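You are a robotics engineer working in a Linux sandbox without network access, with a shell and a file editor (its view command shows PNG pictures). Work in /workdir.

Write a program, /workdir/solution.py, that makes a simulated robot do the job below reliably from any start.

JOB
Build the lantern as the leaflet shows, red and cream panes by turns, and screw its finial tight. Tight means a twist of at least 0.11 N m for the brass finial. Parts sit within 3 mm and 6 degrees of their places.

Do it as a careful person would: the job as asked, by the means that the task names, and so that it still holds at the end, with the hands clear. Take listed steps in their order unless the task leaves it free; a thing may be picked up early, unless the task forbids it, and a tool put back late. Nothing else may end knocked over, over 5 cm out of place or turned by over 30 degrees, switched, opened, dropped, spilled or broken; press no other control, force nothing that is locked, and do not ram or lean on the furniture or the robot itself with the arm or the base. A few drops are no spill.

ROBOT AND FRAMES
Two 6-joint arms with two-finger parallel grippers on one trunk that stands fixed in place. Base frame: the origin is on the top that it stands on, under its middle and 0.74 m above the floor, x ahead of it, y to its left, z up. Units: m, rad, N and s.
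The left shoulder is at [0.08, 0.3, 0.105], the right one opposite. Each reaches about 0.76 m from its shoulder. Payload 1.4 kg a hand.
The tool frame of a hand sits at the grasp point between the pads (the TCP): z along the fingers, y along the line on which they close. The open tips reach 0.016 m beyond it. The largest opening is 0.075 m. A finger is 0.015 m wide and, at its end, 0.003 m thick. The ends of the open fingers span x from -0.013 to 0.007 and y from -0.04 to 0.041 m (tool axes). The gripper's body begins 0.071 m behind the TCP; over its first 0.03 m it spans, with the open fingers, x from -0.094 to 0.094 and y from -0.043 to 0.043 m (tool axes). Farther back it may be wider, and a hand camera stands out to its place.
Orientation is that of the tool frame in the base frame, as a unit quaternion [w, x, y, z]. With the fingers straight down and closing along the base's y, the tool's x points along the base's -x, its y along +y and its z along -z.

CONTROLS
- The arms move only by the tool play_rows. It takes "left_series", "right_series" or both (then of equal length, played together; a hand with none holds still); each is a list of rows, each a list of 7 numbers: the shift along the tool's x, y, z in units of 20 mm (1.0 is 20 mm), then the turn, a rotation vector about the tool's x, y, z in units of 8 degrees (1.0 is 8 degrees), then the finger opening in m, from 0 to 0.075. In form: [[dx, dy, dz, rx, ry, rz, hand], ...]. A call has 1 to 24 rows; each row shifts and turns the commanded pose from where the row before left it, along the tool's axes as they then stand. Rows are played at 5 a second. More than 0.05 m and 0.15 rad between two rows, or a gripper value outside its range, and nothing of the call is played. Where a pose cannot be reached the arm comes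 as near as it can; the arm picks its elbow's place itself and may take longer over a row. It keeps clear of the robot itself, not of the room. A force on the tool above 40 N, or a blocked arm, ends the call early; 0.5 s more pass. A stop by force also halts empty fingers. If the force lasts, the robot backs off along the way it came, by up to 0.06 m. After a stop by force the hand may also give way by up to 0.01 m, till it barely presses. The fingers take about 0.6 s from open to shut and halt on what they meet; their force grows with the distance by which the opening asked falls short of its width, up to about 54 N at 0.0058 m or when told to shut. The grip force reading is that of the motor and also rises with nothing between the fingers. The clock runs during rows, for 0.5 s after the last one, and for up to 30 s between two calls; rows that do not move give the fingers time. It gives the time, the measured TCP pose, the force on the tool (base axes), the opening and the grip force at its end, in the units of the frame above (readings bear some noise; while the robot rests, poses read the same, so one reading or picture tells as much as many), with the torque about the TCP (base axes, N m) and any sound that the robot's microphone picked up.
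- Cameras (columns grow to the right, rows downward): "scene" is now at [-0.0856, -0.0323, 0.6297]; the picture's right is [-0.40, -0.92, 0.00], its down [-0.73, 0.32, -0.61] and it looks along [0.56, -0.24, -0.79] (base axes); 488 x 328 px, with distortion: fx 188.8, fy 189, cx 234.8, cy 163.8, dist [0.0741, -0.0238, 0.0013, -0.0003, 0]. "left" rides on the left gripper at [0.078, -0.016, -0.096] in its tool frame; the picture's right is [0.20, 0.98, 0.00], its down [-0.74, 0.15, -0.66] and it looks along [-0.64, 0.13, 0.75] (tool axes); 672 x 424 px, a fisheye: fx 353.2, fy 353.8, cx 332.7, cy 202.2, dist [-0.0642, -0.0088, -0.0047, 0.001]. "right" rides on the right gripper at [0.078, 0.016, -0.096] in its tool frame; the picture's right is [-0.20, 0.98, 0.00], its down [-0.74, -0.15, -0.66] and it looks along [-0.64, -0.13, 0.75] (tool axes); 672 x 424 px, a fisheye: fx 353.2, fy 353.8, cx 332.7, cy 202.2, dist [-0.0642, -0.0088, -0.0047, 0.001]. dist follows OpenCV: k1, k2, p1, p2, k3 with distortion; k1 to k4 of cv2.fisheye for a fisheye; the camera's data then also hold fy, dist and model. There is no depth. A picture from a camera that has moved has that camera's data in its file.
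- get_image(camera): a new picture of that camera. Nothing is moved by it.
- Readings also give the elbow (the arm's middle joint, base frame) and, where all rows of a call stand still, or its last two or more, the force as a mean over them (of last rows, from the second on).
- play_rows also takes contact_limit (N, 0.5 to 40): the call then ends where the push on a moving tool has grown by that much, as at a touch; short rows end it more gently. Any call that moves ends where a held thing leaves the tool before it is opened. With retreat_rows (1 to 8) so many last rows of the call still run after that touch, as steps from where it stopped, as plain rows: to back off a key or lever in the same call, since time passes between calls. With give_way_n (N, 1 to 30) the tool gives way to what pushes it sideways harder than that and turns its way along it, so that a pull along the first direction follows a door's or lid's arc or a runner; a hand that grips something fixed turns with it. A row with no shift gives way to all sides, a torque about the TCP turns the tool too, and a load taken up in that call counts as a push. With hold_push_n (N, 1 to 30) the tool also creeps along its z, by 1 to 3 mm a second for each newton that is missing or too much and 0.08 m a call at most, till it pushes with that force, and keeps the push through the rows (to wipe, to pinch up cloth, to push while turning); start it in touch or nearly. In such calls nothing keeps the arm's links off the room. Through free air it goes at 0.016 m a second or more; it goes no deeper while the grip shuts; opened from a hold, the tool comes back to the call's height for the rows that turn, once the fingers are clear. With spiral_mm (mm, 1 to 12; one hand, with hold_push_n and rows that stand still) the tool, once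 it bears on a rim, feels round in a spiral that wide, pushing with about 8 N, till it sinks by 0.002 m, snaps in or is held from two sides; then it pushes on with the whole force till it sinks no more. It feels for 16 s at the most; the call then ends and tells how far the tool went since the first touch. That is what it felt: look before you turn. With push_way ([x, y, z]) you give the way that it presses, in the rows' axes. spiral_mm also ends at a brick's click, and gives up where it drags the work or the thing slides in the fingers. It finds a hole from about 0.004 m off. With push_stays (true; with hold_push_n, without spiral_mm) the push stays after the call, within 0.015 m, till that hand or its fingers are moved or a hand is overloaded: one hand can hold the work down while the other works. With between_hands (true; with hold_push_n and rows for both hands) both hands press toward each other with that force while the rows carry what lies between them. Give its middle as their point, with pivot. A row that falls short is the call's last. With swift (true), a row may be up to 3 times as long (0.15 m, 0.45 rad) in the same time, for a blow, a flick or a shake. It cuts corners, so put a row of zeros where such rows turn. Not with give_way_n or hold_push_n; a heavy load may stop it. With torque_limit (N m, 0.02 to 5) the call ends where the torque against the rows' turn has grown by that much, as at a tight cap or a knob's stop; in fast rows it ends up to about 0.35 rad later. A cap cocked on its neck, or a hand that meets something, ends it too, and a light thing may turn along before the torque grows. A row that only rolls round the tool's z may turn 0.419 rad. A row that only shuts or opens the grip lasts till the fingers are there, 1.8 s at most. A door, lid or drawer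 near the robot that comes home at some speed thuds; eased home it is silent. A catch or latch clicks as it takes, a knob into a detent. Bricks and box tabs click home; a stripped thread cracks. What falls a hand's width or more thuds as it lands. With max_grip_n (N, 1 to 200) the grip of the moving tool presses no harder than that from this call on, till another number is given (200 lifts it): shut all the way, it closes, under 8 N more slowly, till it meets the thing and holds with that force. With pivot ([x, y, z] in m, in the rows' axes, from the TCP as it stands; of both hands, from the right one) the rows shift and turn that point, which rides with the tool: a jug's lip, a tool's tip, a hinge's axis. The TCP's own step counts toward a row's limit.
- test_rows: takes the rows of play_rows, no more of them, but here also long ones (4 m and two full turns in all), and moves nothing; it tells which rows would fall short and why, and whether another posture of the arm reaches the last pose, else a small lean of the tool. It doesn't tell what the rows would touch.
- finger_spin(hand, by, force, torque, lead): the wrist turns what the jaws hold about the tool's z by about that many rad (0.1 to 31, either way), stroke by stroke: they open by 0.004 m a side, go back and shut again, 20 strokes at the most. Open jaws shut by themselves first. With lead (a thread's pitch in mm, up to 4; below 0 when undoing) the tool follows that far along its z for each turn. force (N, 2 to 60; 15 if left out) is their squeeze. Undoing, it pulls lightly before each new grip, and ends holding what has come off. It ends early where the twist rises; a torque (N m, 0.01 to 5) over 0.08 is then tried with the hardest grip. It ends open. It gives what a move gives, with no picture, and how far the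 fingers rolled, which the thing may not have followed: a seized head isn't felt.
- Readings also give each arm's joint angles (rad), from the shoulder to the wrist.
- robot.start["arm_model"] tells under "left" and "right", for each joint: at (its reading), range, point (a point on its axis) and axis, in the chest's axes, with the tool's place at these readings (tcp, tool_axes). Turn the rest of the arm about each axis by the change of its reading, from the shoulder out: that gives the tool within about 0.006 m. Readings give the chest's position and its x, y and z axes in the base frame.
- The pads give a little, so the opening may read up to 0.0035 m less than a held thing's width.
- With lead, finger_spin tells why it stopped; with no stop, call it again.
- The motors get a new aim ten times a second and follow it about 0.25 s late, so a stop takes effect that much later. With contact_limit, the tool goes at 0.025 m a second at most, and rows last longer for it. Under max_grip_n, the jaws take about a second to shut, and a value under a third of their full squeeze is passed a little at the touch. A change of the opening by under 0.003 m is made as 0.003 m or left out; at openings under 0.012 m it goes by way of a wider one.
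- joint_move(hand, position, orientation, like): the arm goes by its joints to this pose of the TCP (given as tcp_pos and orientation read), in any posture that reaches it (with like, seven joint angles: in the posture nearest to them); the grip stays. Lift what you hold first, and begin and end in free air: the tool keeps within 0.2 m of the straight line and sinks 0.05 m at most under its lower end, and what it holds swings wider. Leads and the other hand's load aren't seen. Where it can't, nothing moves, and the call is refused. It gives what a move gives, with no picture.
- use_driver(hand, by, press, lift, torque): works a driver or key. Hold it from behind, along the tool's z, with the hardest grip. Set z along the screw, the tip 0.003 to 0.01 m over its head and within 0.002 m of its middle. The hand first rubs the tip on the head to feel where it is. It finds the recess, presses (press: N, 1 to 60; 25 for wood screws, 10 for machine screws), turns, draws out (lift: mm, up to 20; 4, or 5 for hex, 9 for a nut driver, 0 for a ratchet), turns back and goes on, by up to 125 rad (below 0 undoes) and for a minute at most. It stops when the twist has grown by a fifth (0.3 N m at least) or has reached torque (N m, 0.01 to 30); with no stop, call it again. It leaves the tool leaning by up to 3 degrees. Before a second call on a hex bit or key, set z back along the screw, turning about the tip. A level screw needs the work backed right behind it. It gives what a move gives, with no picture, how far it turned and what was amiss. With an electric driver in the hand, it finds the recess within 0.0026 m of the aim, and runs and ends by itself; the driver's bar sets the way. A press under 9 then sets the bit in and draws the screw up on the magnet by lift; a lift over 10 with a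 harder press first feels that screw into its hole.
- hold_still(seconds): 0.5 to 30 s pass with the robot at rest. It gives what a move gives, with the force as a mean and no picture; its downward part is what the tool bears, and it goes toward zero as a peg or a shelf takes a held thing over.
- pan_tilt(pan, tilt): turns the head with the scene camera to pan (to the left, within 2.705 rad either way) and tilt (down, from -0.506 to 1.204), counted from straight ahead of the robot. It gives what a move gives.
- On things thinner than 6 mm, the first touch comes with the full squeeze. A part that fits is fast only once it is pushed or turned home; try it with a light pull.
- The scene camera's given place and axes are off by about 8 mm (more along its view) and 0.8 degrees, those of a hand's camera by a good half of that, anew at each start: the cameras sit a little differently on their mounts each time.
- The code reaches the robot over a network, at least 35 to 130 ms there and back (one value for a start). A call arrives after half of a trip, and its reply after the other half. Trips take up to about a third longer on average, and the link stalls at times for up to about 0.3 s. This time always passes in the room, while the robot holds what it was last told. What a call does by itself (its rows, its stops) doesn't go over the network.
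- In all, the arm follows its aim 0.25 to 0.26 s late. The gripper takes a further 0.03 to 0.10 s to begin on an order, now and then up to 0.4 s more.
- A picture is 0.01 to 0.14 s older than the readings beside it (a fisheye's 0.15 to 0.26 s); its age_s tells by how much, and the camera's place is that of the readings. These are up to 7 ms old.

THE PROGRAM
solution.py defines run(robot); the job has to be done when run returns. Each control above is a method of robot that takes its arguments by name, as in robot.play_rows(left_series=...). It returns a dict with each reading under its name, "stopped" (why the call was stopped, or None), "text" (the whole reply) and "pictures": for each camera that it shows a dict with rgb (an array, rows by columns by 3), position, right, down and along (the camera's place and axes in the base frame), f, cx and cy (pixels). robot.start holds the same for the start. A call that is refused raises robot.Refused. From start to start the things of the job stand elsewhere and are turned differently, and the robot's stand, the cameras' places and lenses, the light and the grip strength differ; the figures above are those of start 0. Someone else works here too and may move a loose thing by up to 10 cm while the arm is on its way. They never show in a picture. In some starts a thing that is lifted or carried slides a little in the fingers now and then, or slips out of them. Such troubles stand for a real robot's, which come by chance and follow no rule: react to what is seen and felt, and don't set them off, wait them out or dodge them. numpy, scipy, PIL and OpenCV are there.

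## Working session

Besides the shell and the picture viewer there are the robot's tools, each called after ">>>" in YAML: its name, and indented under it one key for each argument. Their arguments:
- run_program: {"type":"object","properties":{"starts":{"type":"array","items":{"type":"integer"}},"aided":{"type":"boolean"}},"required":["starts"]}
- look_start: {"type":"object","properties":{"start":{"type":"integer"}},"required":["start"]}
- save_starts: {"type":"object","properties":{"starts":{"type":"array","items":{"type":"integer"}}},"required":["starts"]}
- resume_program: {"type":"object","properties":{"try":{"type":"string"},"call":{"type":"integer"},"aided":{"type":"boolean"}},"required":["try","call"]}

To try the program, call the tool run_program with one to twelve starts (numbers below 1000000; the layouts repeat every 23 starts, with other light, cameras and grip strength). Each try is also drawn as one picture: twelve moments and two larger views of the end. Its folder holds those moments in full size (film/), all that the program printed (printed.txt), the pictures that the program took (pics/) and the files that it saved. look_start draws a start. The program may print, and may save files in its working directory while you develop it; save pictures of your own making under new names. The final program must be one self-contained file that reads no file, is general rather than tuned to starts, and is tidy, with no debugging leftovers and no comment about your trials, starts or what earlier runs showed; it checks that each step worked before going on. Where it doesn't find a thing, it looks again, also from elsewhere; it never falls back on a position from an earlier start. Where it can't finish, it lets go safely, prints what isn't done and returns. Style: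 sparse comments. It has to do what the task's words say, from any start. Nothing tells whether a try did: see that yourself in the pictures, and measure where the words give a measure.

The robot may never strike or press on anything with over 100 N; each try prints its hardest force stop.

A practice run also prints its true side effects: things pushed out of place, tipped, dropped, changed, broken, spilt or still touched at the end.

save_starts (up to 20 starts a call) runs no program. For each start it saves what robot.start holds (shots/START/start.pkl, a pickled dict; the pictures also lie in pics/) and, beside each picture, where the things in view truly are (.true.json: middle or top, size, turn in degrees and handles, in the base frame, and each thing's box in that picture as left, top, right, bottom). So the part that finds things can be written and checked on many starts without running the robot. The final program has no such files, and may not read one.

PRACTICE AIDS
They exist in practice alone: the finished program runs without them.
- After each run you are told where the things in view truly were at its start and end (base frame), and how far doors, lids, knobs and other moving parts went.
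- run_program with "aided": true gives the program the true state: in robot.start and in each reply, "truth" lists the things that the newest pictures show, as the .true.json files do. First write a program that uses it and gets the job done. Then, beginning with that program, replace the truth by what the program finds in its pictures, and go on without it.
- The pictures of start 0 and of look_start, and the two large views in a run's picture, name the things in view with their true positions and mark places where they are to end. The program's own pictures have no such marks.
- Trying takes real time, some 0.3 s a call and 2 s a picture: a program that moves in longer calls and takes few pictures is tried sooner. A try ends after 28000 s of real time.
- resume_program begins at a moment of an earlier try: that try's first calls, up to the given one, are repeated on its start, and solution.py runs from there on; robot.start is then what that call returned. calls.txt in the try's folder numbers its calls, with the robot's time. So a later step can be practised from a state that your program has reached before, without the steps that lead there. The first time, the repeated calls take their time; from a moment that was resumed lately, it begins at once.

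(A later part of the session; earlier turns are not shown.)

```bash
cd /workdir; cat src/i_build.py
```

```text
NEARBY = np.r_[2 * MM, 2 * MM, 1.2 * MM, 0.3 * DEG, 0.3 * DEG, 0.6 * DEG]
UNKNOWN_ARM = np.r_[[18 * MM] * 3, [4 * DEG] * 3]
SWAY = np.r_[2 * MM, 2 * MM, MM, 0.4 * DEG, 0.4 * DEG, 1.5 * DEG]
ORIGIN = np.zeros(3)


class Hand(Workplace):
    """Takes parts and seats them."""

    def __init__(self, robot):
        super().__init__(robot)
        self.grasp, self.planned_hold, self.unsure = None, None, False
        self.hand_overs = itertools.count()

    def reach(self, part, grasp=None):
        riders = [p for p in self.parts if p.host is part]
        return Reach(self.arm, self.solids(part, *riders), grasp or GRASPS[part.name])

    def leaned(self, part):
        """A part's pose once it is gripped; a pane can lean in the rack, which brings a far one within reach."""
        t = part.pose
        if part.host is not self.rack or radius_from("right", t[:3, 3]) < 0.38:
            return t
        return turned(t, -2.5 * DEG * t[:3, 1] * np.sign(t[1, 1]), apply(t, 0.006 * Z))

    def resting(self, part):
        """The pose for which a hold is chosen; a part may seem sunk into the table by some millimetres."""
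        balls = moved_balls(part.model.balls, part.pose)
        return shifted(self.leaned(part), Z * max(0.0, (balls[:, 3] - balls[:, 2]).max()))

    def hold_for(self, part, target):
        return self.reach(part).hold(self.resting(part), target)

    def best_hold(self, part, target):
        g = self.hold_for(part, target)
        if g is None:
            raise Trouble(f"the hand can't get at the {part.name}")
        return g

    def see(self, part, spread):
        """Looks at a part once more, or at the rack or the lantern that it sits in."""
        pic = self.arm.picture()
        if part.host in (self.base, self.rack):
            return self.see_host(part.host, pic)
        if spread is FALLEN:
            root = spread_at(pose(apply(part.pose, part.model.middle)), FALLEN, part.pose)
            spread = root @ root.T
        f = fit(pic, part.model, part.pose, spread, WIDE, self.covers(pic, part))
        if f.match < 0.3:
            raise Lost(part)
        part.leave(f.pose)

    def see_rack(self, pic):
        model = make_pane_rack([(p.model, p.place) for p in self.racked()])
        f = fit(pic, model, level(self.rack.pose), NEARBY, WIDE, self.covers(pic, *self.racked()))
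        if f.seen > 40 and f.match > 0.3:
            self.rack.leave(f.pose)

    def see_lantern(self, pic):
        f = fit(pic, self.lantern(), level(self.base.pose), NEARBY, WIDE, self.covers(pic, *self.built()))
        if f.seen > 40 and f.match < 0.32:
            raise Lost(self.base)
        if f.seen > 40:
            self.base.leave(f.pose)

    def see_roof(self, pic):
        f = fit(pic, ROOF, self.roof.pose, SWAY, WIDE, self.covers(pic, *self.built()))
        if f.seen < 40 or f.match < 0.32:
            raise Lost(self.roof)
        self.roof.leave(inv(self.base.pose) @ f.pose, self.base)

    def see_host(self, host, pic):
        if host is not None:
            {self.roof: self.see_roof, self.base: self.see_lantern, self.rack: self.see_rack}[host](pic)

    def see_held(self, pic, least=0.0):
        """Finds how the part lies in the fingers, and how far it has slid; less than least doesn't count."""
        part, pic = self.held, between_fingers(pic)
        t = pic.tool @ self.in_hand
        others = self.solids() + [s for p in self.parts if p.host is part for s in p.solids()]
        for twin in self.posts if part.name == "post" else ():
            if twin is not part:
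                blind_out(pic, moved_balls(POST.balls, twin.pose), 2)
        f = fit(pic, part.model, t, between_pads(self.in_hand, 0.03 * DEG), WIDE, others)
        f = fit(pic, part.model, t, between_pads(self.in_hand, 0.2 * DEG), (1.5, 1.5), others, f.pose)
        far = hunt(pic, part.model, t, pic.tool, SLID, others, 1000)
        f = far if far.match > f.match + 0.08 else f
        slid = length(gap(t, f.pose)[:3]) if f.seen > 20 and f.match > 0.3 else 0.0
        if slid > least:
            self.in_hand = inv(pic.tool) @ f.pose
        return slid

    def approach(self, part, g, grasp):
        """Brings the open fingers round a part."""
        arm, self.grasp = self.arm, grasp
        self.open_to(grasp.opening)
        self.travel(way_out(arm, part.pose @ g)[-1])
        self.see(part, grasp.spread)
        arm.sync()
        way_in = way_out(arm, part.pose @ g)[1::-1] + [shifted(part.pose @ g, Z * 0.001)]
        if not arm.follow([arm.motors(t)[0] for t in way_in], pace=0.25, rest=0):
            raise Lost(part)
        arm.steer(ORIGIN, (part.pose @ g)[:3, 3], [MM, 1.2 * MM, 1.5 * MM])

    def take(self, part, g, grasp):
        arm, self.planned_hold = self.arm, g
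        g = inv(part.pose) @ self.leaned(part) @ g
        self.approach(part, g, grasp)
        arm.play([], rest=2)
        self.see(part, grasp.spread)
        if grasp.spread is FALLEN:
            arm.lower(ORIGIN, (part.pose @ g)[2, 3] - 0.002)
        if abs(arm.grip(0, max_grip_n=grasp.force, rest=6) - grasp.width) > 0.003:
            arm.grip(grasp.opening)
            raise Lost(part)
        self.unsure = self.left_holds is part
        if self.unsure:
            self.withdraw_left()
        self.held, self.in_hand = part, squeezed(inv(arm.tool) @ part.pose, part.name == "pane")
        self.lift(part.pose[:3, 2] if part.name == "post" and lean(part.pose) < 20 * DEG else Z)

    def lift(self, way):
        self.arm.load = self.grasp.weight
        self.arm.slide(shifted(self.arm.tool, way * (self.grasp.depth + 0.006)), step=0.004, pace=0.15)
        self.check_grip()
        if self.grasp.width != PANE[0]:
            self.see_held(self.arm.picture())

    def free_spots(self, part, poses_at):
        """(cost, pose) choices of free places on the table; poses_at gives the part's poses at a place and bearing."""
        room, options = Room(self.arm, self.solids(part)), []
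        for radius, around in itertools.product(np.arange(0.2, 0.45, 0.035), np.arange(-80, 75, 8) * DEG):
            p = shoulder("right") * [1, 1, 0] + radius * bearing(around)
            outwards = self.rack.pose[1, 3] - p[1]
            cost = 8 * length((p - self.arm.tool[:3, 3])[:2]) + 40 * max(0.0, outwards)
            for t in poses_at(p, around) if outwards < 0.11 else ():
                clear = room.gaps(moved_balls(part.model.balls, t), table=False).min()
                if clear > 0.012:
                    options.append((cost + 150 * max(0.0, 0.035 - clear), t))
        return options

    def upright_spots(self, part):
        yaws = range(0, 180, 30) if part.name == "pane" else [0]
        return self.free_spots(part, lambda p, around: [flat(*p[:2], around + a * DEG) for a in yaws])

    def square(self):
        """Stands a pane that has slid on the table between loose fingers, and grips it anew."""
        arm, g = self.arm, self.planned_hold
        empty, spots = Room(arm, self.solids(), None, 0.011), self.upright_spots(self.held)
        spots += [(cost, t @ spin(180)) for cost, t in spots]
        t = easiest(spots, lambda t: strain(empty, [t @ g, shifted(t @ g, Z * 0.03)]))[1]
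        self.travel(shifted(found(t, "free place") @ g, Z * 0.03))
        arm.sync()
        arm.slide(shifted(t @ g, Z * 0.018), step=0.004, pace=0.15, rest=0)
        arm.lower(ORIGIN, g[2, 3] - 0.004)
        self.check_grip()
        arm.relax()
        t, seen = level(arm.tool @ self.in_hand), False
        for _ in range(5):
            tool = t @ (g if seen else spin(0 if g[1, 2] > 0 else 180) @ pane_hold(g[2, 3], 8))
            arm.grip(0.011, rest=6)
            arm.slide(tool, step=0.003, pace=0.15, rest=0)
            arm.steer(ORIGIN, tool[:3, 3], [MM, 1.2 * MM, 1.5 * MM])
            arm.grip(0, max_grip_n=self.grasp.force, rest=8)
            self.in_hand = squeezed(inv(arm.tool) @ t, True)
            self.check_grip()
            pic, t = between_fingers(arm.picture()), arm.tool @ self.in_hand
            shift = foot_shift(pic, t)
            if seen and (shift is None or abs(shift) < 0.0015):
                break
            seen = shift is not None
            t = level(t @ pose(near_edge(pic, t) * (shift if seen else 0.012)))
            self.in_hand = squeezed(inv(arm.tool) @ t, True)
        self.unsure = False
        self.lift(Z)

    def let_go(self, t, host=None):
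        arm, grasp = self.arm, self.grasp
        arm.load = 0.0
        arm.relax()
        if grasp.width == PANE[0]:
            # A pane that still rocks would fall against the side of its slot.
            arm.grip(0.011, rest=40)
        else:
            arm.grip(grasp.width + 0.004, rest=6)
        arm.grip(grasp.opening - 0.004, rest=2)
        self.held.leave(t, host)
        self.held = None
        self.lift_hand()

    def lift_hand(self):
        self.arm.follow([self.arm.motors(t)[0] for t in way_out(self.arm, self.arm.tool)], pace=0.3)

    def set_down(self, t):
        """Puts what the hand holds on the table, or a post in its rack."""
        arm = self.arm
        if self.held.name == "post" and lean(t) < 1:
            return self.put(t, None)
        self.travel(shifted(t @ inv(self.in_hand), Z * 0.018))
        if self.look(None)[1] > 0.003:
            self.travel(shifted(t @ inv(self.in_hand), Z * 0.018))
        arm.sync()
        arm.slide(shifted(t @ inv(self.in_hand), Z * 0.004), step=0.004, pace=0.15, rest=0)
        arm.lower(self.in_hand[:3, 3], t[2, 3] - 0.006)
        self.check_grip()
        t = arm.tool @ self.in_hand
        if self.held.name == "pane" and lean(t) < 20 * DEG:
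            # A pane topples unless it is let go within a degree or two of upright.
            arm.settle(shifted(level(t), Z * (t[2, 3] + 0.001)) @ inv(self.in_hand), 0.15 * DEG)
        self.let_go(level(t) if lean(t) < 20 * DEG else t)

    def put_away(self):
        """Puts what the hand holds down, wherever its hold allows."""
        reach, g = self.reach(self.held, self.grasp), inv(self.in_hand)
        t = easiest(self.stations(self.held), lambda t: reach.turn(t, g)[0])[1]
        self.set_down(found(t, "free place") @ reach.turn(t, g)[1])

    def over(self, seat, host, height, aside=ORIGIN):
        """The tool pose that holds the part over the mouth of its seat."""
        return shifted(placed(seat, host) @ inv(self.in_hand), Z * (self.grasp.depth + height) + aside)

    def look(self, host):
        """Looks at the host and at the held part; gives how far that has slid, where one picture tells."""
        self.check_grip()
        pic = self.arm.picture()
        if self.held is not self.roof:
            self.see_host(host, pic)
        return pic, 0.0 if self.grasp.width == PANE[0] else self.see_held(pic, 1.5 * MM)

    def bring(self, seat, host):
        """Carries the part to just before its seat; gives the seat, turned as the hand likes it."""
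        part = self.held
        for _ in range(3):
            if part.name == "pane" and self.unsure:
                self.square()
            turn = self.reach(part, self.grasp).turn(placed(seat, host), inv(self.in_hand))[1]
            if turn is None:
                if host is not None:
                    self.put_away()
                raise Trouble(f"the {part.name} lies awry in the fingers")
            turned_seat, aside = seat @ turn, 0.008 * Z
            if host is self.base and (part.name == "pane" or part.name == "post" and len(self.racked()) < 6):
                aside = 0.032 * unit(host.pose[:3, :3] @ seat[:3, 3] * [1, 1, 0]) + 0.002 * Z
            self.travel(eased(self.arm, self.over(turned_seat, host, 0.005, aside)))
            pic, slid = self.look(host)
            self.unsure = part.name == "pane" and pane_has_slid(between_fingers(pic), pic.tool @ self.in_hand)
            if slid < 0.003 and not self.unsure:
                break
        return turned_seat

    def tap(self, seat, host, search):
        """Taps the part on its seat a few times, each at the likeliest place; true once it has sunk in."""
        arm, part, grasp = self.arm, self.held, self.grasp
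        across = unit(self.over(seat, host, 0)[:3, 1] * [1, 1, 0])
        axes = np.array([across, np.cross(Z, across)])

        def rim():
            return placed(seat, host)[:3, 3] + Z * grasp.depth

        def foot():
            return apply(arm.tool, self.in_hand[:3, 3]) - rim()

        def aim(aside):
            goal = rim() + aside + 0.0035 * arm.arc(rim())
            return arm.steer(self.in_hand[:3, 3], goal, np.r_[search.play / 2, 1.6 * MM])

        arm.sync()
        for count in range(5):
            aside = search.best() @ axes
            arm.slide(self.over(seat, host, 0.004 if count else 0.006, aside), pace=0.15, rest=0)
            if part is self.roof:
                arm.settle(self.over(seat, host, 0.0035, aside))
            if count == 0:
                aim(aside)
                arm.play([], rest=2)
                if self.look(host)[1] > 0.004:
                    return False
            self.check_grip()
            if not aim(aside) and length(foot()[:2] - aside[:2]) > 0.002:
                return False
            here = foot()
            if arm.lower(self.in_hand[:3, 3], rim()[2] - min(0.005, 0.6 * grasp.depth)) and length(foot()[:2]) < 0.007:
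                self.check_grip()
                if part is self.finial:
                    return True
                home = self.over(seat, host, -0.001 - grasp.depth, foot() * [1, 1, 0])
                arm.slide(home, step=0.002, pace=0.08, rest=0)
                arm.lower(self.in_hand[:3, 3], rim()[2] - grasp.depth - 0.003)
                if foot()[2] < -0.55 * grasp.depth:
                    return True
                arm.slide(self.over(seat, host, 0.002, foot() * [1, 1, 0]), step=0.002, pace=0.15, rest=0)
            elif foot()[2] > 0.0025 and part.name == "pane":
                return False
            search.missed(axes @ (here - arm.arc(rim()) * here[2]))
        return False

    def put(self, seat, host):
        """Brings what the hand holds into its seat on a host."""
        arm, part, grip = self.arm, self.held, None
        for _ in range(7):
            turned_seat = self.bring(seat, host)
            again = self.in_hand is grip
            if not again:
                grip, search = self.in_hand, Search(self.grasp.play)
            before, sunk, self.unsure = arm.tool, False, True
            try:
                sunk = self.tap(turned_seat, host, search)
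                self.unsure = again or search.taps < 5
            finally:
                if not sunk:
                    arm.slide(shifted(arm.tool, Z * 0.003), pace=0.15, rest=0)
                    arm.slide(before, pace=0.15, rest=0)
            if sunk:
                self.check_grip()
                self.let_go(turned_seat, host)
                return self.see_host(host, arm.picture())
        raise Trouble(f"the {part.name} doesn't go in")

    def stations(self, part):
        """(cost, pose) choices of where a part may be put down."""
        if part.name == "post":
            holes = [self.post_rack.pose @ t for t in POST_PLACES]
            spots = [(0, t) for t in holes if all(length(gap(t, p.pose)[:3]) > 0.012 for p in self.known(part))]
        else:
            spots = [] if self.held is part and self.grasp is EDGEWISE else self.upright_spots(part)
        if part in (self.base, self.roof):
            return spots + ([(0, level(part.pose))] if part.pose[2, 3] < 0.01 else [])
        return spots + [(cost + 3, t) for cost, t in self.free_spots(
            part, lambda p, around: [lying(part.model, p, around + a * DEG) for a in (-80, 80)])]

    def learn_left_arm(self, roof, choice):
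        """Learns the left arm's errors from how the lantern looks on a way to its eave; gives the pinch at its end."""
        self.open_to(OPEN)
        self.travel(reaching("right", 0.25, bearing_from("right", self.base.pose[:3, 3]) / DEG - 55, 0.2, 0, 15))
        with self.left_hand() as arm:
            ways = ways_to_pinch(Room(arm, self.solids(*self.built()), None, OPEN), roof)
            if not ways:
                raise Trouble("the left hand can't get at the lantern")
            *way, pinch = ways[choice % len(ways)][1]
            arm.grip(OPEN)
            pics, seen = [arm.picture(18)], []
            for tool in way:
                self.travel(tool)
                pic = arm.picture(10)
                f = hunt(pic, self.lantern(), self.base.pose, pic.pose, UNKNOWN_ARM / (3 if seen else 1))
                if f.seen < 120 or f.match < 0.36:
                    raise Lost(self.base)
                pics, seen = pics + [pic], seen + [(pic, f)]
                place, = calibrate(arm, [seen], camera_on_hand("left", pics))
                arm.origin = level(self.base.pose) @ inv(place) @ arm.origin
        return pinch

    def hand_over(self, pane, target):
        """Takes a pane by its edges and gives it to the left hand, to take it again by its faces; false if it can't."""
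        reach, holds = self.reach(pane, HANDING), self.reach(pane).holds_at(target)
        picks = sorted(reach.holds_at(self.resting(pane)), key=lambda p: p[0])
        if not picks or self.left_holds is not None:
            return False
        count = next(self.hand_overs)
        self.learn_left_arm(shifted(self.base.pose, Z * ROOF_Z), count)
        self.withdraw_left()
        for _, g in picks[:6]:
            plan = meeting(self.arm, self.other, self.things(pane), g, holds, np.random.default_rng(count))
            if plan is not None:
                pane.leave(pane.place @ reach.turn(self.resting(pane), g)[1], pane.host)
                self.take(pane, g, EDGEWISE)
                self.pass_to_left(*plan)
                return True
        return False

    def pass_to_left(self, t, tool):
        pane, right = self.held, self.arm
        self.travel(t @ inv(self.in_hand))
        self.look(None)
        right.sync()
        right.settle(t @ inv(self.in_hand), 0.6 * DEG)
        pane.leave(right.tool @ self.in_hand)
        with self.left_hand() as left:
            self.open_to(SIDE_OPENING)
            self.travel(backed(tool, 0.07))
            left.sync()
            left.slide(tool, step=0.004, pace=0.2, rest=0)
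            left.settle(tool, 0.6 * DEG)
            if not 0.002 < left.grip(0, max_grip_n=40, rest=6) < 0.008:
                left.grip(SIDE_OPENING)
                raise Trouble("the left hand gets no hold of the pane")
        self.left_holds, self.held, right.load = pane, None, 0.0
        right.grip(EDGEWISE.opening)
        pics = [right.picture()]
        right.slide(backed(right.tool, 0.035), step=0.004, pace=0.2)
        match, t = refine(pics + [right.picture()], pane.model, pane.pose, self.solids(pane))
        if match < 0.4:
            raise Lost(pane)
        pane.leave(t)

    def restand(self, part, target):
        """Puts a part down so that the hand can take it as it needs to, or at least so that it lies more handily."""
        @functools.lru_cache(None)
        def onward(k):
            t = stations[k][1]
            cost = easiest(holds, lambda g: usual.turn(t, g)[0])[0]
            if lean(t) < 1 or cost < np.inf:
                return cost
            return 8 + reaches[-1].turn(t, tip_hold(2 * part.model.middle[2] - 0.012, 56, 0.0))[0]

        def strain_of(choice):
            reach, g, k = choice
            topples = reach.grasp is EDGEWISE and lean(stations[k][1]) < 1
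            cost = np.inf if topples else reach.turn(stations[k][1], g)[0]
            return cost if np.isinf(cost) else cost + onward(k)

        usual, stations = self.reach(part), self.stations(part)
        holds = usual.holds_at(target)
        reaches = [self.reach(part, grasp) for grasp in MAKESHIFTS.get(part.name, ())]
        picks = [(cost, reach, g) for reach in reaches for cost, g in reach.holds_at(self.resting(part))]
        picks.sort(key=lambda p: p[0])
        choice = holds and easiest([(cost + more, (reach, g, k)) for cost, reach, g in picks[:10]
                                    for k, (more, _) in enumerate(stations)], strain_of)[1]
        if not choice:
            raise Trouble(f"the hand can't get at the {part.name}")
        reach, g, k = choice
        part.leave(part.place @ reach.turn(self.resting(part), g)[1], part.host)
        self.take(part, g, reach.grasp)
        self.set_down(stations[k][1] @ reach.turn(stations[k][1], g)[1])

    def fetch(self, part, target):
        """Takes a part so that it can be brought to a target."""
        for _ in range(2):
            if self.hold_for(part, target) is None and not (part in self.panes and self.hand_over(part, target)):
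                self.restand(part, target)
        self.take(part, self.best_hold(part, target), GRASPS[part.name])


class Builder(Hand):
    def handy_place(self):
        """A free place for the base at which one hand reaches all its seats with ease, and the other its roof."""
        def pinch_strain(t):
            ways = ways_to_pinch(left, shifted(t, Z * ROOF_Z))
            return 6 * max(0.0, 0.012 - ways[0][0]) if ways else 0.3

        now, options = level(self.base.pose), []
        room, left = Room(self.arm, self.solids(self.base, self.candle)), Room(self.other, self.fixed, None, OPEN)
        for radius, around in itertools.product(np.arange(0.23, 0.305, 0.01), np.arange(-40, 60, 2) * DEG):
            t = same_turn(flat(*(shoulder("right") + radius * bearing(around))[:2], around), now)
            clear = room.gaps(moved_balls(BASE.balls, t), table=False).min()
            crowding = (3 * max(0.0, 0.03 - clear) + 0.3 * max(0.0, 0.055 - clear)
                        + max(0.0, 0.22 - length(gap(t, self.roof.pose)[:2])))
            options.append((abs(radius - 0.27) + 0.1 * length(gap(now, t)[:3]) + crowding, t))
        return easiest(options, pinch_strain)[1]

    def draw_base_near(self):
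        target = self.handy_place()
        d = gap(level(self.base.pose), target)
        if self.held is None and (length(d[:3]) > 0.015 or abs(d[5]) > 6 * DEG):
            g = self.hold_for(self.base, target)
            if g is not None:
                self.take(self.base, g, GRASPS["base"])
        if self.held is self.base:
            self.set_down(target)
            self.see(self.base, ON_TABLE)

    def install(self, part, seat):
        target = self.base.pose @ seat
        if part is self.roof and self.held is None:
            g = self.best_hold(part, target)
            self.open_to(OPEN)
            self.travel(shifted(target @ self.reach(part).turn(target, g)[1] @ g, Z * 0.016))
            self.see_lantern(self.arm.picture())
        if self.held is None:
            self.fetch(part, target)
        self.put(seat, self.base)

    def next_of(self, parts, seat):
        """One that can be taken as it stands comes first, since that leaves more room round one that has fallen."""
        loose = [p for p in parts if p.host is not self.base]
        if self.held in loose:
            return self.held
        if self.held is not None:
            self.put_away()
        handy = (p for p in loose if self.hold_for(p, self.base.pose @ seat) is not None)
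        return next(handy, max(loose, key=lambda p: lean(p.pose) > 20 * DEG))

    def near_to_far(self, seats):
        return sorted(seats, key=lambda t: radius_from("right", (self.base.pose @ t)[:3, 3]))

    def fill(self, parts, seats):
        """Puts those of some like parts that are still loose into the seats that are still empty."""
        for seat in seats:
            if not any(p.host is self.base and length(gap(p.place, seat)[:3]) < 0.01 for p in parts):
                self.install(self.next_of(parts, seat), seat)

    def check_posts(self, pics):
        """Posts that have been knocked count as loose again; true if all still stand."""
        for post in self.posts:
            t = knocked(pics, post.pose, self.solids(post)) if post.host is self.base else None
            if t is not None:
                match, fitted = refine(pics, POST, t, self.solids(post))
                post.leave(fitted if match > 0.45 else t)
                post.astray = match <= 0.45
        return all(post.host is self.base for post in self.posts)

    def slants(self):
        """How far each pane leans in its slot, as seen from above the others."""
        angles, votes, pics = np.arange(-5, 5.1, 0.25) * DEG, {pane: [] for pane in self.panes}, []
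        self.open_to(GRASPS["pane"].opening)
        above = [way_out(self.arm, pane.pose @ self.best_hold(pane, pane.pose))[-1] for pane in self.panes]
        for tool in sorted(above, key=lambda t: self.arm.motors(t)[0][5]):
            self.travel(tool)
            pic = self.arm.picture()
            self.see_lantern(pic)
            pics.append(pic)
            for pane in self.panes:
                poses = [pane.pose @ pose(r=rot(Y * a)) for a in angles]
                scores = sweep(pic, pane.model, poses, 1.5, self.solids(pane), tag=SILK)
                if scores.max() > 0.55 and length((tool - pane.pose)[:2, 3]) > 0.03:
                    votes[pane].append(angles[scores.argmax()])
        if not self.check_posts(pics):
            raise Trouble("a post has been knocked")
        for pane in self.panes:
            if not votes[pane]:
                raise Lost(pane)
        return [np.median(votes[pane]) for pane in self.panes]

    def straighten_panes(self):
        for _ in range(8):
            leaning = [pane for pane, slant in zip(self.panes, self.slants()) if abs(slant) > 1.4 * DEG]
            if not leaning:
                return
            for pane in leaning:
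                self.approach(pane, self.best_hold(pane, pane.pose), GRASPS["pane"])
                self.arm.grip(0, max_grip_n=10, rest=8)
                self.held = pane
                self.let_go(pane.place, self.base)

    def check_roof(self):
        self.see_roof(self.arm.picture())
        if self.roof.place[2, 3] > ROOF_Z + 0.0028 or lean(self.roof.place) > 1.6 * DEG:
            self.roof.leave(self.roof.pose)
            raise Trouble("the roof doesn't sit flat")

    def build_frame(self):
        if self.roof.host is None and self.held is None and self.roof.pose[2, 3] > 0.1:
            self.fetch(self.roof, self.roof.pose)
            self.put_away()
        if self.held is not None and self.grasp is not GRASPS[self.held.name]:
            self.put_away()
        self.fill([self.candle], [pose(Z * FLOOR)])
        if not any(p.host is self.base for p in self.posts) and self.held in (None, self.base):
            self.draw_base_near()
        self.fill(self.posts, self.near_to_far(map(socket_place, range(6)))[::-1])
        for model, slots in ((RED, (0, 2, 4)), (CREAM, (1, 3, 5))):
            self.fill([p for p in self.panes if p.model is model], self.near_to_far(map(slot_place, slots)))
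        if self.roof.host is None:
            if self.held is None:
                self.straighten_panes()
            self.fill([self.roof], [pose(Z * ROOF_Z)])
            self.check_roof()
```

```bash
cd /workdir; cat src/d_arm.py src/f_plan.py
```

```text
# ---------------------------------------------------------------- the arm

class Trouble(Exception):
    """A step did not come off."""


CAMERA = {"right": pose((0.0783, 0.0162, -0.0965), rot([-0.5155, -0.632, 1.6894])),
          "left": pose((0.0783, -0.0162, -0.0965), rot([-0.5994, -0.4882, 1.3036]))}

# What differs from the readings, with its usual value and its spread.
OFFSETS, MOUNT, STAND, BACKLASH, SAG = slice(0, 6), slice(6, 12), slice(12, 15), slice(15, 21), slice(21, 25)
USUAL = np.r_[np.zeros(15), np.array([0.12, 0.05, 0.02, 0.05, 0.07, 0.12, 1.3, -1.4, 4.7, 3.8]) * DEG]
SPREAD = np.r_[0.05 * DEG, [2.5 * DEG] * 5, [5 * MM] * 3, [0.7 * DEG] * 3, 2 * MM, [1.2 * DEG] * 2,
               [0.06 * DEG] * 6, [0.8 * DEG] * 4]
STIFFNESS = np.array([80.0, 80.0, 80.0, 10.0, 10.0, 10.0])
SHAKE = np.r_[[0.6 * MM] * 3, [0.14 * DEG] * 3]
OPEN = 0.075


def jacobian(side, q, point=None):
    t, points, axes = chain(side, q)
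    return np.vstack([np.cross(axes, (t[:3, 3] if point is None else point) - points).T, axes.T])


def leeway(q):
    """How far motor angles stay within their ranges; a stretched elbow leaves the wrist less pitch."""
    bend = max(q[2] - 14 * DEG, 0.1)
    return min((q - JOINT_RANGE[:, 0]).min(), (JOINT_RANGE[:, 1] - q).min(), JOINT_RANGE[3, 1] - 0.028 / bend - q[3])


class Arm:
    """One arm, with the difference between its motors' readings and its true pose."""

    def __init__(self, robot, side):
        self.robot, self.side = robot, side
        self.errors, self.origin, self.doubt = USUAL.copy(), np.eye(4), 0.04
        self.slack = np.zeros(6)
        self.q = None
        self.read(robot.start)
        self.aim, self.thud = None, False
        self.opening, self.load, self.gains = OPEN, 0.0, np.ones(3)

    def read(self, reply):
        get = lambda name: np.array(reply[f"{self.side}_{name}"], float)
        self.pass_through(get("joint angles")[[0, 1, 3, 4, 5, 6]])
        self.reply = reply
        self.force, self.width = get("contact_force"), float(get("gripper_width"))

    def pass_through(self, q):
        if self.q is not None:
            self.slack = np.clip(self.slack - (q - self.q) / (0.15 * DEG), -1, 1)
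        self.q = q

    def links(self, q, slack=0.0, errors=None, levers=None):
        errors = self.errors if errors is None else errors
        levers = jacobian(self.side, q)[2] if levers is None else levers
        return q + errors[OFFSETS] + errors[BACKLASH] * slack - np.r_[0, errors[SAG], 0] * levers

    def stand(self, errors=None):
        z, roll, pitch = (self.errors if errors is None else errors)[STAND]
        return self.origin @ pose(Z * z, rot([roll, pitch, 0.0]))

    def tool_at(self, q, slack=0.0, errors=None, levers=None):
        return self.stand(errors) @ forward(self.side, self.links(q, slack, errors, levers))

    def mount(self, errors=None):
        return nudged(CAMERA[self.side], (self.errors if errors is None else errors)[MOUNT])

    @property
    def tool(self):
        return self.tool_at(self.q, self.slack)

    def motors(self, tool):
        """Motor angles for a true tool pose, and how far they stay within their ranges."""
        links, room = inverse(self.side, inv(self.stand()) @ tool)
        q = 2 * links - self.links(links)
        return q, min(room + 0.1, leeway(q))

    def bulk(self, q, width):
        """Boxes around the arm's links and its hand."""
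        t, p, _ = chain(self.side, self.links(q))
        t, p, spread = self.stand() @ t, apply(self.stand(), p), width / 2 + 0.027
        boxes = [((-0.094, -0.045, -0.2), (0.102, 0.045, -0.06), t),
                 ((-0.094, -spread, -0.06), (0.007, spread, -0.03), t),
                 ((-0.05, 0.011 - spread, -0.03), (0.007, spread - 0.011, 0.016), t)]
        boxes += [((-0.048, -0.048, -0.04), (0.048, 0.048, length(b - a) + 0.04), pose(a, rot(swing(Z, b - a))))
                  for a, b in zip(p[1:], p[2:5])]
        return [box_solid(np.subtract(low, self.doubt), np.add(high, self.doubt), t) for low, high, t in boxes]

    def picture(self, margin=4):
        pic = Picture(self.robot.get_image(camera=self.side)["pictures"][self.side])
        pic.q, pic.slack, pic.width = self.q, self.slack, self.width
        pic.balance(self.gains)
        self.place(pic, margin)
        return pic

    def place(self, pic, margin=4):
        pic.tool = self.tool_at(pic.q, pic.slack)
        pic.pose = pic.tool @ self.mount()
        blind_out_hand(pic, pic.tool, pic.width, margin)

    def friction(self, q):
        """How far each command lies from its joint at ease, and how far beyond that it must go to move it."""
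        levers = jacobian(self.side, q)[2]
        return (levers * (np.array([0, 0.5, 0.9, 0, 3.7, 0]) * DEG + self.load / STIFFNESS),
                np.maximum([0.36, 0.35, 0.95, 0.8, 0.66, 0.8], np.abs(levers) * [0, 3.7, 0, 7.5, 0, 0]) * DEG)

    def sync(self):
        """Makes the commanded pose known again; right by the robot's own body it can only be guessed."""
        q = np.clip(self.q + self.friction(self.q)[0], JOINT_RANGE[:, 0] + 0.01, JOINT_RANGE[:, 1] - 0.01)
        t = forward(self.side, q)
        x, y, z, w = Rotation.from_matrix(t[:3, :3]).as_quat()
        try:
            self.read(self.robot.joint_move(hand=self.side, position=t[:3, 3].tolist(), orientation=[w, x, y, z],
                                            like=np.insert(q, 2, 0.0).tolist()))
            self.aim = q
        except self.robot.Refused:
            self.aim = q if self.aim is None else self.aim

    def play(self, aims, pace=1.0, rest=3, **options):
        """Leads the command through motor angles, in rows as long as the pace allows."""
        if self.aim is None:
            self.sync()
        rows, q, last = [], self.aim, forward(self.side, self.aim)
        for aim in aims:
            aim = np.clip(aim, JOINT_RANGE[:, 0] + 0.002, JOINT_RANGE[:, 1] - 0.002)
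            marks = [forward(self.side, q + (aim - q) * k / 4) for k in range(5)]
            steps = np.array([gap(a, b) for a, b in zip(marks, marks[1:])]) * 4
            count = int(np.ceil(max(np.linalg.norm(steps[:, :3], axis=1).max() / 0.04,
                                    np.linalg.norm(steps[:, 3:], axis=1).max() / 0.135, 1e-6) / pace))
            for k in range(count):
                t = forward(self.side, q + (aim - q) * (k + 1) / count)
                d = gap(last, t)
                rows.append([*(d[:3] / 0.02), *(d[3:] / (8 * DEG)), self.opening])
                last = t
            q = aim
        rows += [[0.0] * 6 + [self.opening]] * rest
        self.aim, self.thud = q, False
        for k in range(0, len(rows), 24):
            series = {f"{self.side}_series": [[float(v) for v in row] for row in rows[k:k + 24]]}
            self.read(self.robot.play_rows(**series, **options))
            self.thud |= "thud" in self.reply["text"]
            if self.reply["stopped"] or "out of reach" in self.reply["text"]:
                self.aim = None
                return False
        return True

    def lead(self, path):
        """Commands that make the sticky joints follow motor angles."""
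        aims, last, side = [], self.q, np.zeros(6)
        for q in path:
            moves = np.abs(q - last) > 0.08 * DEG
            side = np.where(moves, np.sign(q - last), side)
            last = np.where(moves, q, last)
            ease, band = self.friction(q)
            aims.append(q + ease + side * band)
        return aims

    def follow(self, path, pace=1.0, **options):
        if self.aim is None:
            self.sync()
        aims = self.lead(path)
        for q in path[:-1]:
            self.pass_through(q)
        return self.play(aims, pace, **options)

    def slide(self, tool, step=0.01, **options):
        """Goes to a tool pose in a straight line."""
        return self.follow([self.motors(t)[0] for t in between(self.tool, tool, step)], **options)

    def inch(self, step):
        """Urges some joints on by a little, and leaves the others at ease."""
        if self.aim is None:
            self.sync()
        ease, band = self.friction(self.q)
        way = np.sign(step)
        lag = np.maximum((self.aim - self.q - ease) * way, 0.72 * band)
        return self.play([self.q + ease + way * (lag + 0.05 * DEG) + 0.7 * step], rest=0)

    def settle(self, tool, near=0.25 * DEG, tries=8):
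        """Brings each joint near its angle for a tool pose."""
        goal = inverse(self.side, inv(self.stand()) @ tool)[0]
        for _ in range(tries):
            miss = goal - self.links(self.q, self.slack)
            miss[np.abs(miss) < near * np.array([0.6, 1.4, 1.6, 1, 1, 1])] = 0
            if not miss.any() or not self.inch(miss):
                return

    def arc(self, place):
        """The way that the shoulder alone moves a place, for each metre of height."""
        way = jacobian(self.side, self.q, place)[:3, 1]
        return way / min(way[2], -0.08) * [1, 1, 0] + Z

    def steer(self, tip, goal, near, tries=14):
        """Brings a point of the tool near a goal: across the fingers, along them, and in height."""
        across = unit(self.tool[:3, 1] * [1, 1, 0])
        axes = np.array([across, np.cross(Z, across)])
        axes = np.vstack([axes - np.outer(axes @ self.arc(goal), Z), Z]) / np.asarray(near)[:, None]
        joints, last, before = [0, 1, 3], 0.0, self.tool
        for _ in range(tries):
            if length(gap(before, self.tool)[3:]) > 2.8 * DEG:
                raise Trouble("something is in the hand's way")
            place = apply(self.tool, tip)
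            miss = axes @ (goal - place)
            if max(length(miss[:2]), abs(miss[2])) < 1:
                return True
            levers = axes @ jacobian(self.side, self.q, place)[:3]
            if last * np.linalg.solve(levers[:, joints], miss)[2] < 0:
                joints[2] = 5 - joints[2]
            wanted = np.linalg.solve(levers[:, joints], miss)
            step = np.zeros(6)
            step[joints] = wanted * (np.linalg.norm(levers[:, joints] * wanted, axis=0) > 0.55)
            last = step[joints[2]] or last
            if not self.inch(step):
                break
        return False

    def lower(self, tip, height):
        """Lets a point of the tool down lightly by the shoulder alone; false where something bears it first."""
        stalls = 0
        while apply(self.tool, tip)[2] > height:
            before = apply(self.tool, tip)[2]
            ease, band = self.friction(self.q)
            ease[1] += 1.45 * band[1] + (0.15 + 0.2 * stalls) * DEG
            moved = self.play([self.q + ease], rest=0) and before - apply(self.tool, tip)[2] > 0.0004
            stalls = 0 if moved else stalls + 1
            if stalls == 4 or stalls >= 2 and self.force[2] > 2.2:
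                return False
        return True

    def relax(self):
        self.play([self.q + self.friction(self.q)[0]], rest=0)

    def grip(self, opening, **options):
        self.opening = opening
        self.play([], **options)
        return self.width


def between(a, b, step):
    d = gap(a, b)
    count = int(np.ceil(max(length(d[:3]), 0.15 * length(d[3:]), 1e-6) / step))
    return [nudged(a, d * (k + 1) / count) for k in range(count)]


def calibrate(arm, sightings, fingers):
    """Fits the arm's errors to lists of (picture, fit), one for each thing that lies flat on the table."""
    sights = [(k, p, jacobian(arm.side, p.q)[2], inv(p.pose) @ same_turn(f.pose, seen[0][1].pose),
               np.linalg.inv(np.linalg.cholesky(np.linalg.inv(f.info / 4 + np.eye(6)) + np.diag(SHAKE ** 2))))
              for k, seen in enumerate(sightings) for p, f in seen]
    count = len(USUAL)

    def misses(x):
        errors, places = x[:count], [flat(*v) for v in x[count:].reshape(-1, 3)]
        mount = arm.mount(errors)
        rows = [weight @ gap(inv(arm.tool_at(p.q, p.slack, errors, levers) @ mount) @ places[k], seen)
                for k, p, levers, seen, weight in sights]
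        rows = [r / (1 + r @ r / 16) ** 0.25 for r in rows]
        rows += [gap(mount, seen) / np.r_[[1.0 * MM] * 3, [0.6 * DEG] * 3] for seen in fingers]
        return np.concatenate(rows + [(errors - USUAL) / SPREAD])

    places = [np.r_[seen[0][1].pose[:2, 3], heading(seen[0][1].pose[:3, 0])] for seen in sightings]
    x = least_squares(misses, np.concatenate([arm.errors] + places), ftol=1e-3,
                      x_scale=np.r_[SPREAD, np.full(3 * len(places), 0.02)]).x
    arm.errors, arm.doubt = x[:count], 0.0
    return [flat(*v) for v in x[count:].reshape(-1, 3)]


# ---------------------------------------------------------------- keeping clear

@functools.lru_cache(64)
def hand_balls(opening):
    """Balls (x, y, z, radius) that outline the hand, in the tool's axes."""
    rows = []
    for s in (-1, 1):
        c = finger_corners(opening, s)
        for i in range(len(c)):
            count = 2 + int((FINGER_BACK - FINGER[i, 1]) / 0.014)
            rows += [strung(c[i, 0], c[i, 2], count), strung(c[i, 1], c[i, 3], count)]
            if i:
                rows += [strung(c[i - 1, k], c[i, k], n)[1:-1] for k, n in enumerate((3, 3, 6, 3))]
    rows += [strung((-0.084, y, -0.074), (0.002, y, -0.074), 5, 0.012) for y in np.linspace(-0.04, 0.04, 5)]
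    rows += [strung((-0.01, 0, -0.1), (0.07, 0.016, -0.1), 5, 0.007), [[0.083, 0.016, -0.1, 0.019]],
             strung((-0.044, 0, -0.11), (-0.044, 0, -0.17), 3, 0.038)]
    return np.vstack(rows)


# The robot keeps the flanks of its hand this far off its own shoulder.
FLANKS = np.array([[-0.044, -0.06, -0.075, 0.035], [-0.044, 0.06, -0.075, 0.035]])


def beside(balls, a, b):
    """The least distance of balls from a line between two points."""
    t = np.clip((balls[:, :3] - a) @ (b - a) / length(b - a) ** 2, 0, 1)
    return float((np.linalg.norm(balls[:, :3] - a - np.outer(t, b - a), axis=1) - balls[:, 3]).min())


class Room:
    """Convex solids on the table, and what the hand carries."""

    def __init__(self, arm, solids, load=None, opening=None):
        self.arm, self.stand, self.load = arm, arm.stand(), load
        self.stacks = {count: np.float32(np.vstack([s for s in solids if len(s) == count]) * [1, 1, 1, -1])
                       for count in set(map(len, solids))}
        hand = hand_balls(round(arm.opening if opening is None else opening, 3)) * [1, SIGN[arm.side], 1, 1]
        self.balls = np.vstack([FLANKS, hand] + ([] if load is None else [load]))

    def gaps(self, balls, table=True):
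        points = np.ones((4, len(balls)), np.float32)
        points[:3] = balls[:, :3].T
        gaps = [(planes @ points).reshape(-1, count, len(balls)).max(1).min(0) for count, planes in self.stacks.items()]
        return np.min(gaps + [points[2]] * table, 0) - balls[:, 3]

    def clearance(self, q):
        t, p, _ = chain(self.arm.side, self.arm.links(q))
        hand = moved_balls(self.balls, self.stand @ t)
        p = apply(self.stand, p)
        limbs = [strung(p[1], p[2], 8, 0.034)[2:], strung(p[2], p[3], 8, 0.036), strung(p[3], p[4], 3, 0.04)]
        own = min(beside(hand, p[1], p[2]), beside(hand, p[0] * [1, 1, 0], p[0] + 0.02 * Z)) - 0.046
        return min(float(self.gaps(np.vstack([hand[len(FLANKS):]] + limbs)).min()), own, length(p[4] - p[1]) - 0.125)

    def keeping(self, margin, start, goal):
        """A test for legs of a way that keeps a margin, but for near its ends."""
        ends = [(q, min(self.clearance(q), margin) - 0.002) for q in (start, goal)]

        def free(a, b):
            t, span = 0.0, apart(a, b)
            while t < 1:
                q = a + (b - a) * t
                spare = self.clearance(q) - min([margin] + [c + 0.12 * apart(q, e) for e, c in ends])
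                if spare < 0:
                    return False
                t += max(spare, 0.008) / (span + 1e-9)
            return True

        return free

    def risen(self, q, margin):
        """Motor angles straight above others, as far up as it takes to gain a margin."""
        tool, first = self.arm.tool_at(q), self.clearance(q)
        most = first
        for height in np.arange(0.006, 0.07, 0.006):
            above, spare = self.arm.motors(eased(self.arm, shifted(tool, Z * height)))
            clear = self.clearance(above)
            if most > margin or clear < first - 0.002 or spare < 0.01:
                break
            if clear > most + MM:
                q, most = above, clear
        return q

    def route(self, start, goal, margin):
        """Motor angles that lead from start to goal, or None."""
        if self.keeping(margin, start, goal)(start, goal):
            return [goal]
        first, last = self.risen(start, margin), self.risen(goal, margin)
        free, rng = self.keeping(margin, first, last), np.random.default_rng(0)
        if free(first, last):
            return [first, last, goal]
        path = self.explore(first, last, free, rng)
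        if path and self.load is not None:
            paths = [path] + [self.explore(first, last, free, rng, rise) for rise in (0.2, 0.4)]
            path = min((self.lowered(p, free, rng, 200) for p in paths if p), key=lambda p: p[0])[1]
            path = self.lowered(path, free, rng, 600)[1]
        return path and path + [goal]

    def paced(self, start, path):
        """Steps along a path, short where things are near; each leg first takes up the joints' friction."""
        steps = []
        for a, b in zip([start] + path, path):
            done, span = 0.0, apart(a, b)
            if span:
                steps.append(a + np.clip(b - a, -0.1 * DEG, 0.1 * DEG))
            while done < span:
                done = min(span, done + max(1.3 * self.clearance(steps[-1]), 0.014))
                steps.append(a + (b - a) * done / span)
        return steps

    def explore(self, start, goal, free, rng, rise=1.0):
        trees = [[(start, None)], [(goal, None)]]
        for n in range(1200):
            q = self.sample(rng, start, goal, min(1.0, 0.3 + n / 100), rise)
            if q is None:
                continue
            joined = []
            for tree in trees:
                near = sorted(tree, key=lambda node: apart(node[0], q))[:3]
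                parent = next((node for node in near if free(node[0], q)), None)
                if parent is not None:
                    tree.append((q, parent))
                    joined.append(tree[-1])
            if len(joined) == 2:
                return shortened(lineage(joined[0])[::-1] + lineage(joined[1])[1:], free)
        return None

    def lowered(self, path, free, rng, tries):
        """Bends a path so that the load keeps low and near the straight way; gives its cost too."""
        def carried(q):
            return apply(self.arm.tool_at(q), self.load[:, :3].mean(0))

        def toll(q):
            return 1 + beside(np.r_[carried(q), 0][None], *ends) / 0.02 + (0.04 / max(self.clearance(q), MM)) ** 2

        def cost(qs, tolls):
            return sum((apart(a, b) * (s + t)) ** 2 for a, b, s, t in zip(qs, qs[1:], tolls, tolls[1:]))

        path, ends = list(path), (carried(path[0]), carried(path[-1]) + MM)
        while len(path) < 8:
            k = np.argmax([apart(a, b) for a, b in zip(path, path[1:])])
            path.insert(k + 1, (path[k] + path[k + 1]) / 2)
        tolls = [toll(q) for q in path]
        for k in rng.integers(1, len(path) - 1, tries):
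            a, old, b = path[k - 1:k + 2]
            q = old + rng.uniform() ** 2 * (0.5 * (a + b) - old + rng.normal(0, 0.12, 6))
            near = [tolls[k - 1], toll(q), tolls[k + 1]]
            better = cost([a, q, b], near) < cost([a, old, b], tolls[k - 1:k + 2])
            if better and leeway(q) > 0.03 and free(a, q) and free(q, b):
                path[k], tolls[k] = q, near[1]
        return cost(path, tolls), path

    def sample(self, rng, start, goal, wide, rise):
        t = self.arm.tool_at(start + (goal - start) * np.clip(rng.uniform(-0.4, 1.4), 0, 1))
        p = t[:3, 3] + wide * np.r_[rng.normal(0, 0.07, 2), rise * rng.uniform(-0.02, 0.2)]
        t = pose(p, rot(bearing(bearing_from(self.arm.side, p) - 90 * DEG) * rng.uniform(-5, 45) * DEG * wide * rise)
                 @ rot(Z * rng.normal(0, 0.6 * wide)) @ t[:3, :3])
        q, room = self.arm.motors(t)
        return q if room > 0.02 and self.clearance(q) > 0.004 else None


def apart(a, b):
    """At most how far any point of the hand moves between two sets of motor angles."""
    return length((a - b) * [0.5, 0.5, 0.5, 0.4, 0.35, 0.15])


def lineage(node):
    return [node[0]] + (lineage(node[1]) if node[1] is not None else [])


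def shortened(path, free):
    for _ in range(2):
        path = [q for a, b in zip(path, path[1:]) for q in (a, (a + b) / 2)] + path[-1:]
        out, i = [path[0]], 0
        while i < len(path) - 1:
            i = next((k for k in range(len(path) - 1, i + 1, -1) if free(path[i], path[k])), i + 1)
            out.append(path[i])
        path = out
    return path


def eased(arm, tool):
    """The tool pose, leaned as little as the joints need to get there."""
    axis = bearing(bearing_from(arm.side, tool[:3, 3]) - 90 * DEG)
    leaned = [turned(tool, axis * a * DEG, tool[:3, 3]) for a in (0, 2, -2, 4, -4, 6, -6, 8, 10, 12, 14, 16)]
    return next((t for t in leaned if arm.motors(t)[1] > 0.02), tool)


def views_of(arm, point, distances):
    """Tool poses from which the camera sees a point in the open part of its picture."""
    around = bearing_from(arm.side, point)
    ray = arm.mount()[:3, :3] @ unit([0, -0.22, 1])
    for yaw, tilt, out, distance in itertools.product(range(-100, 101, 20), (-20, -5, 10, 25), (0, 10, 20), distances):
        r = rot(bearing(around - 90 * DEG) * out * DEG) @ hand_axes(around + yaw * DEG, tilt * DEG)
        yield pose(point - r @ (arm.mount()[:3, 3] + ray * distance), r)
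```

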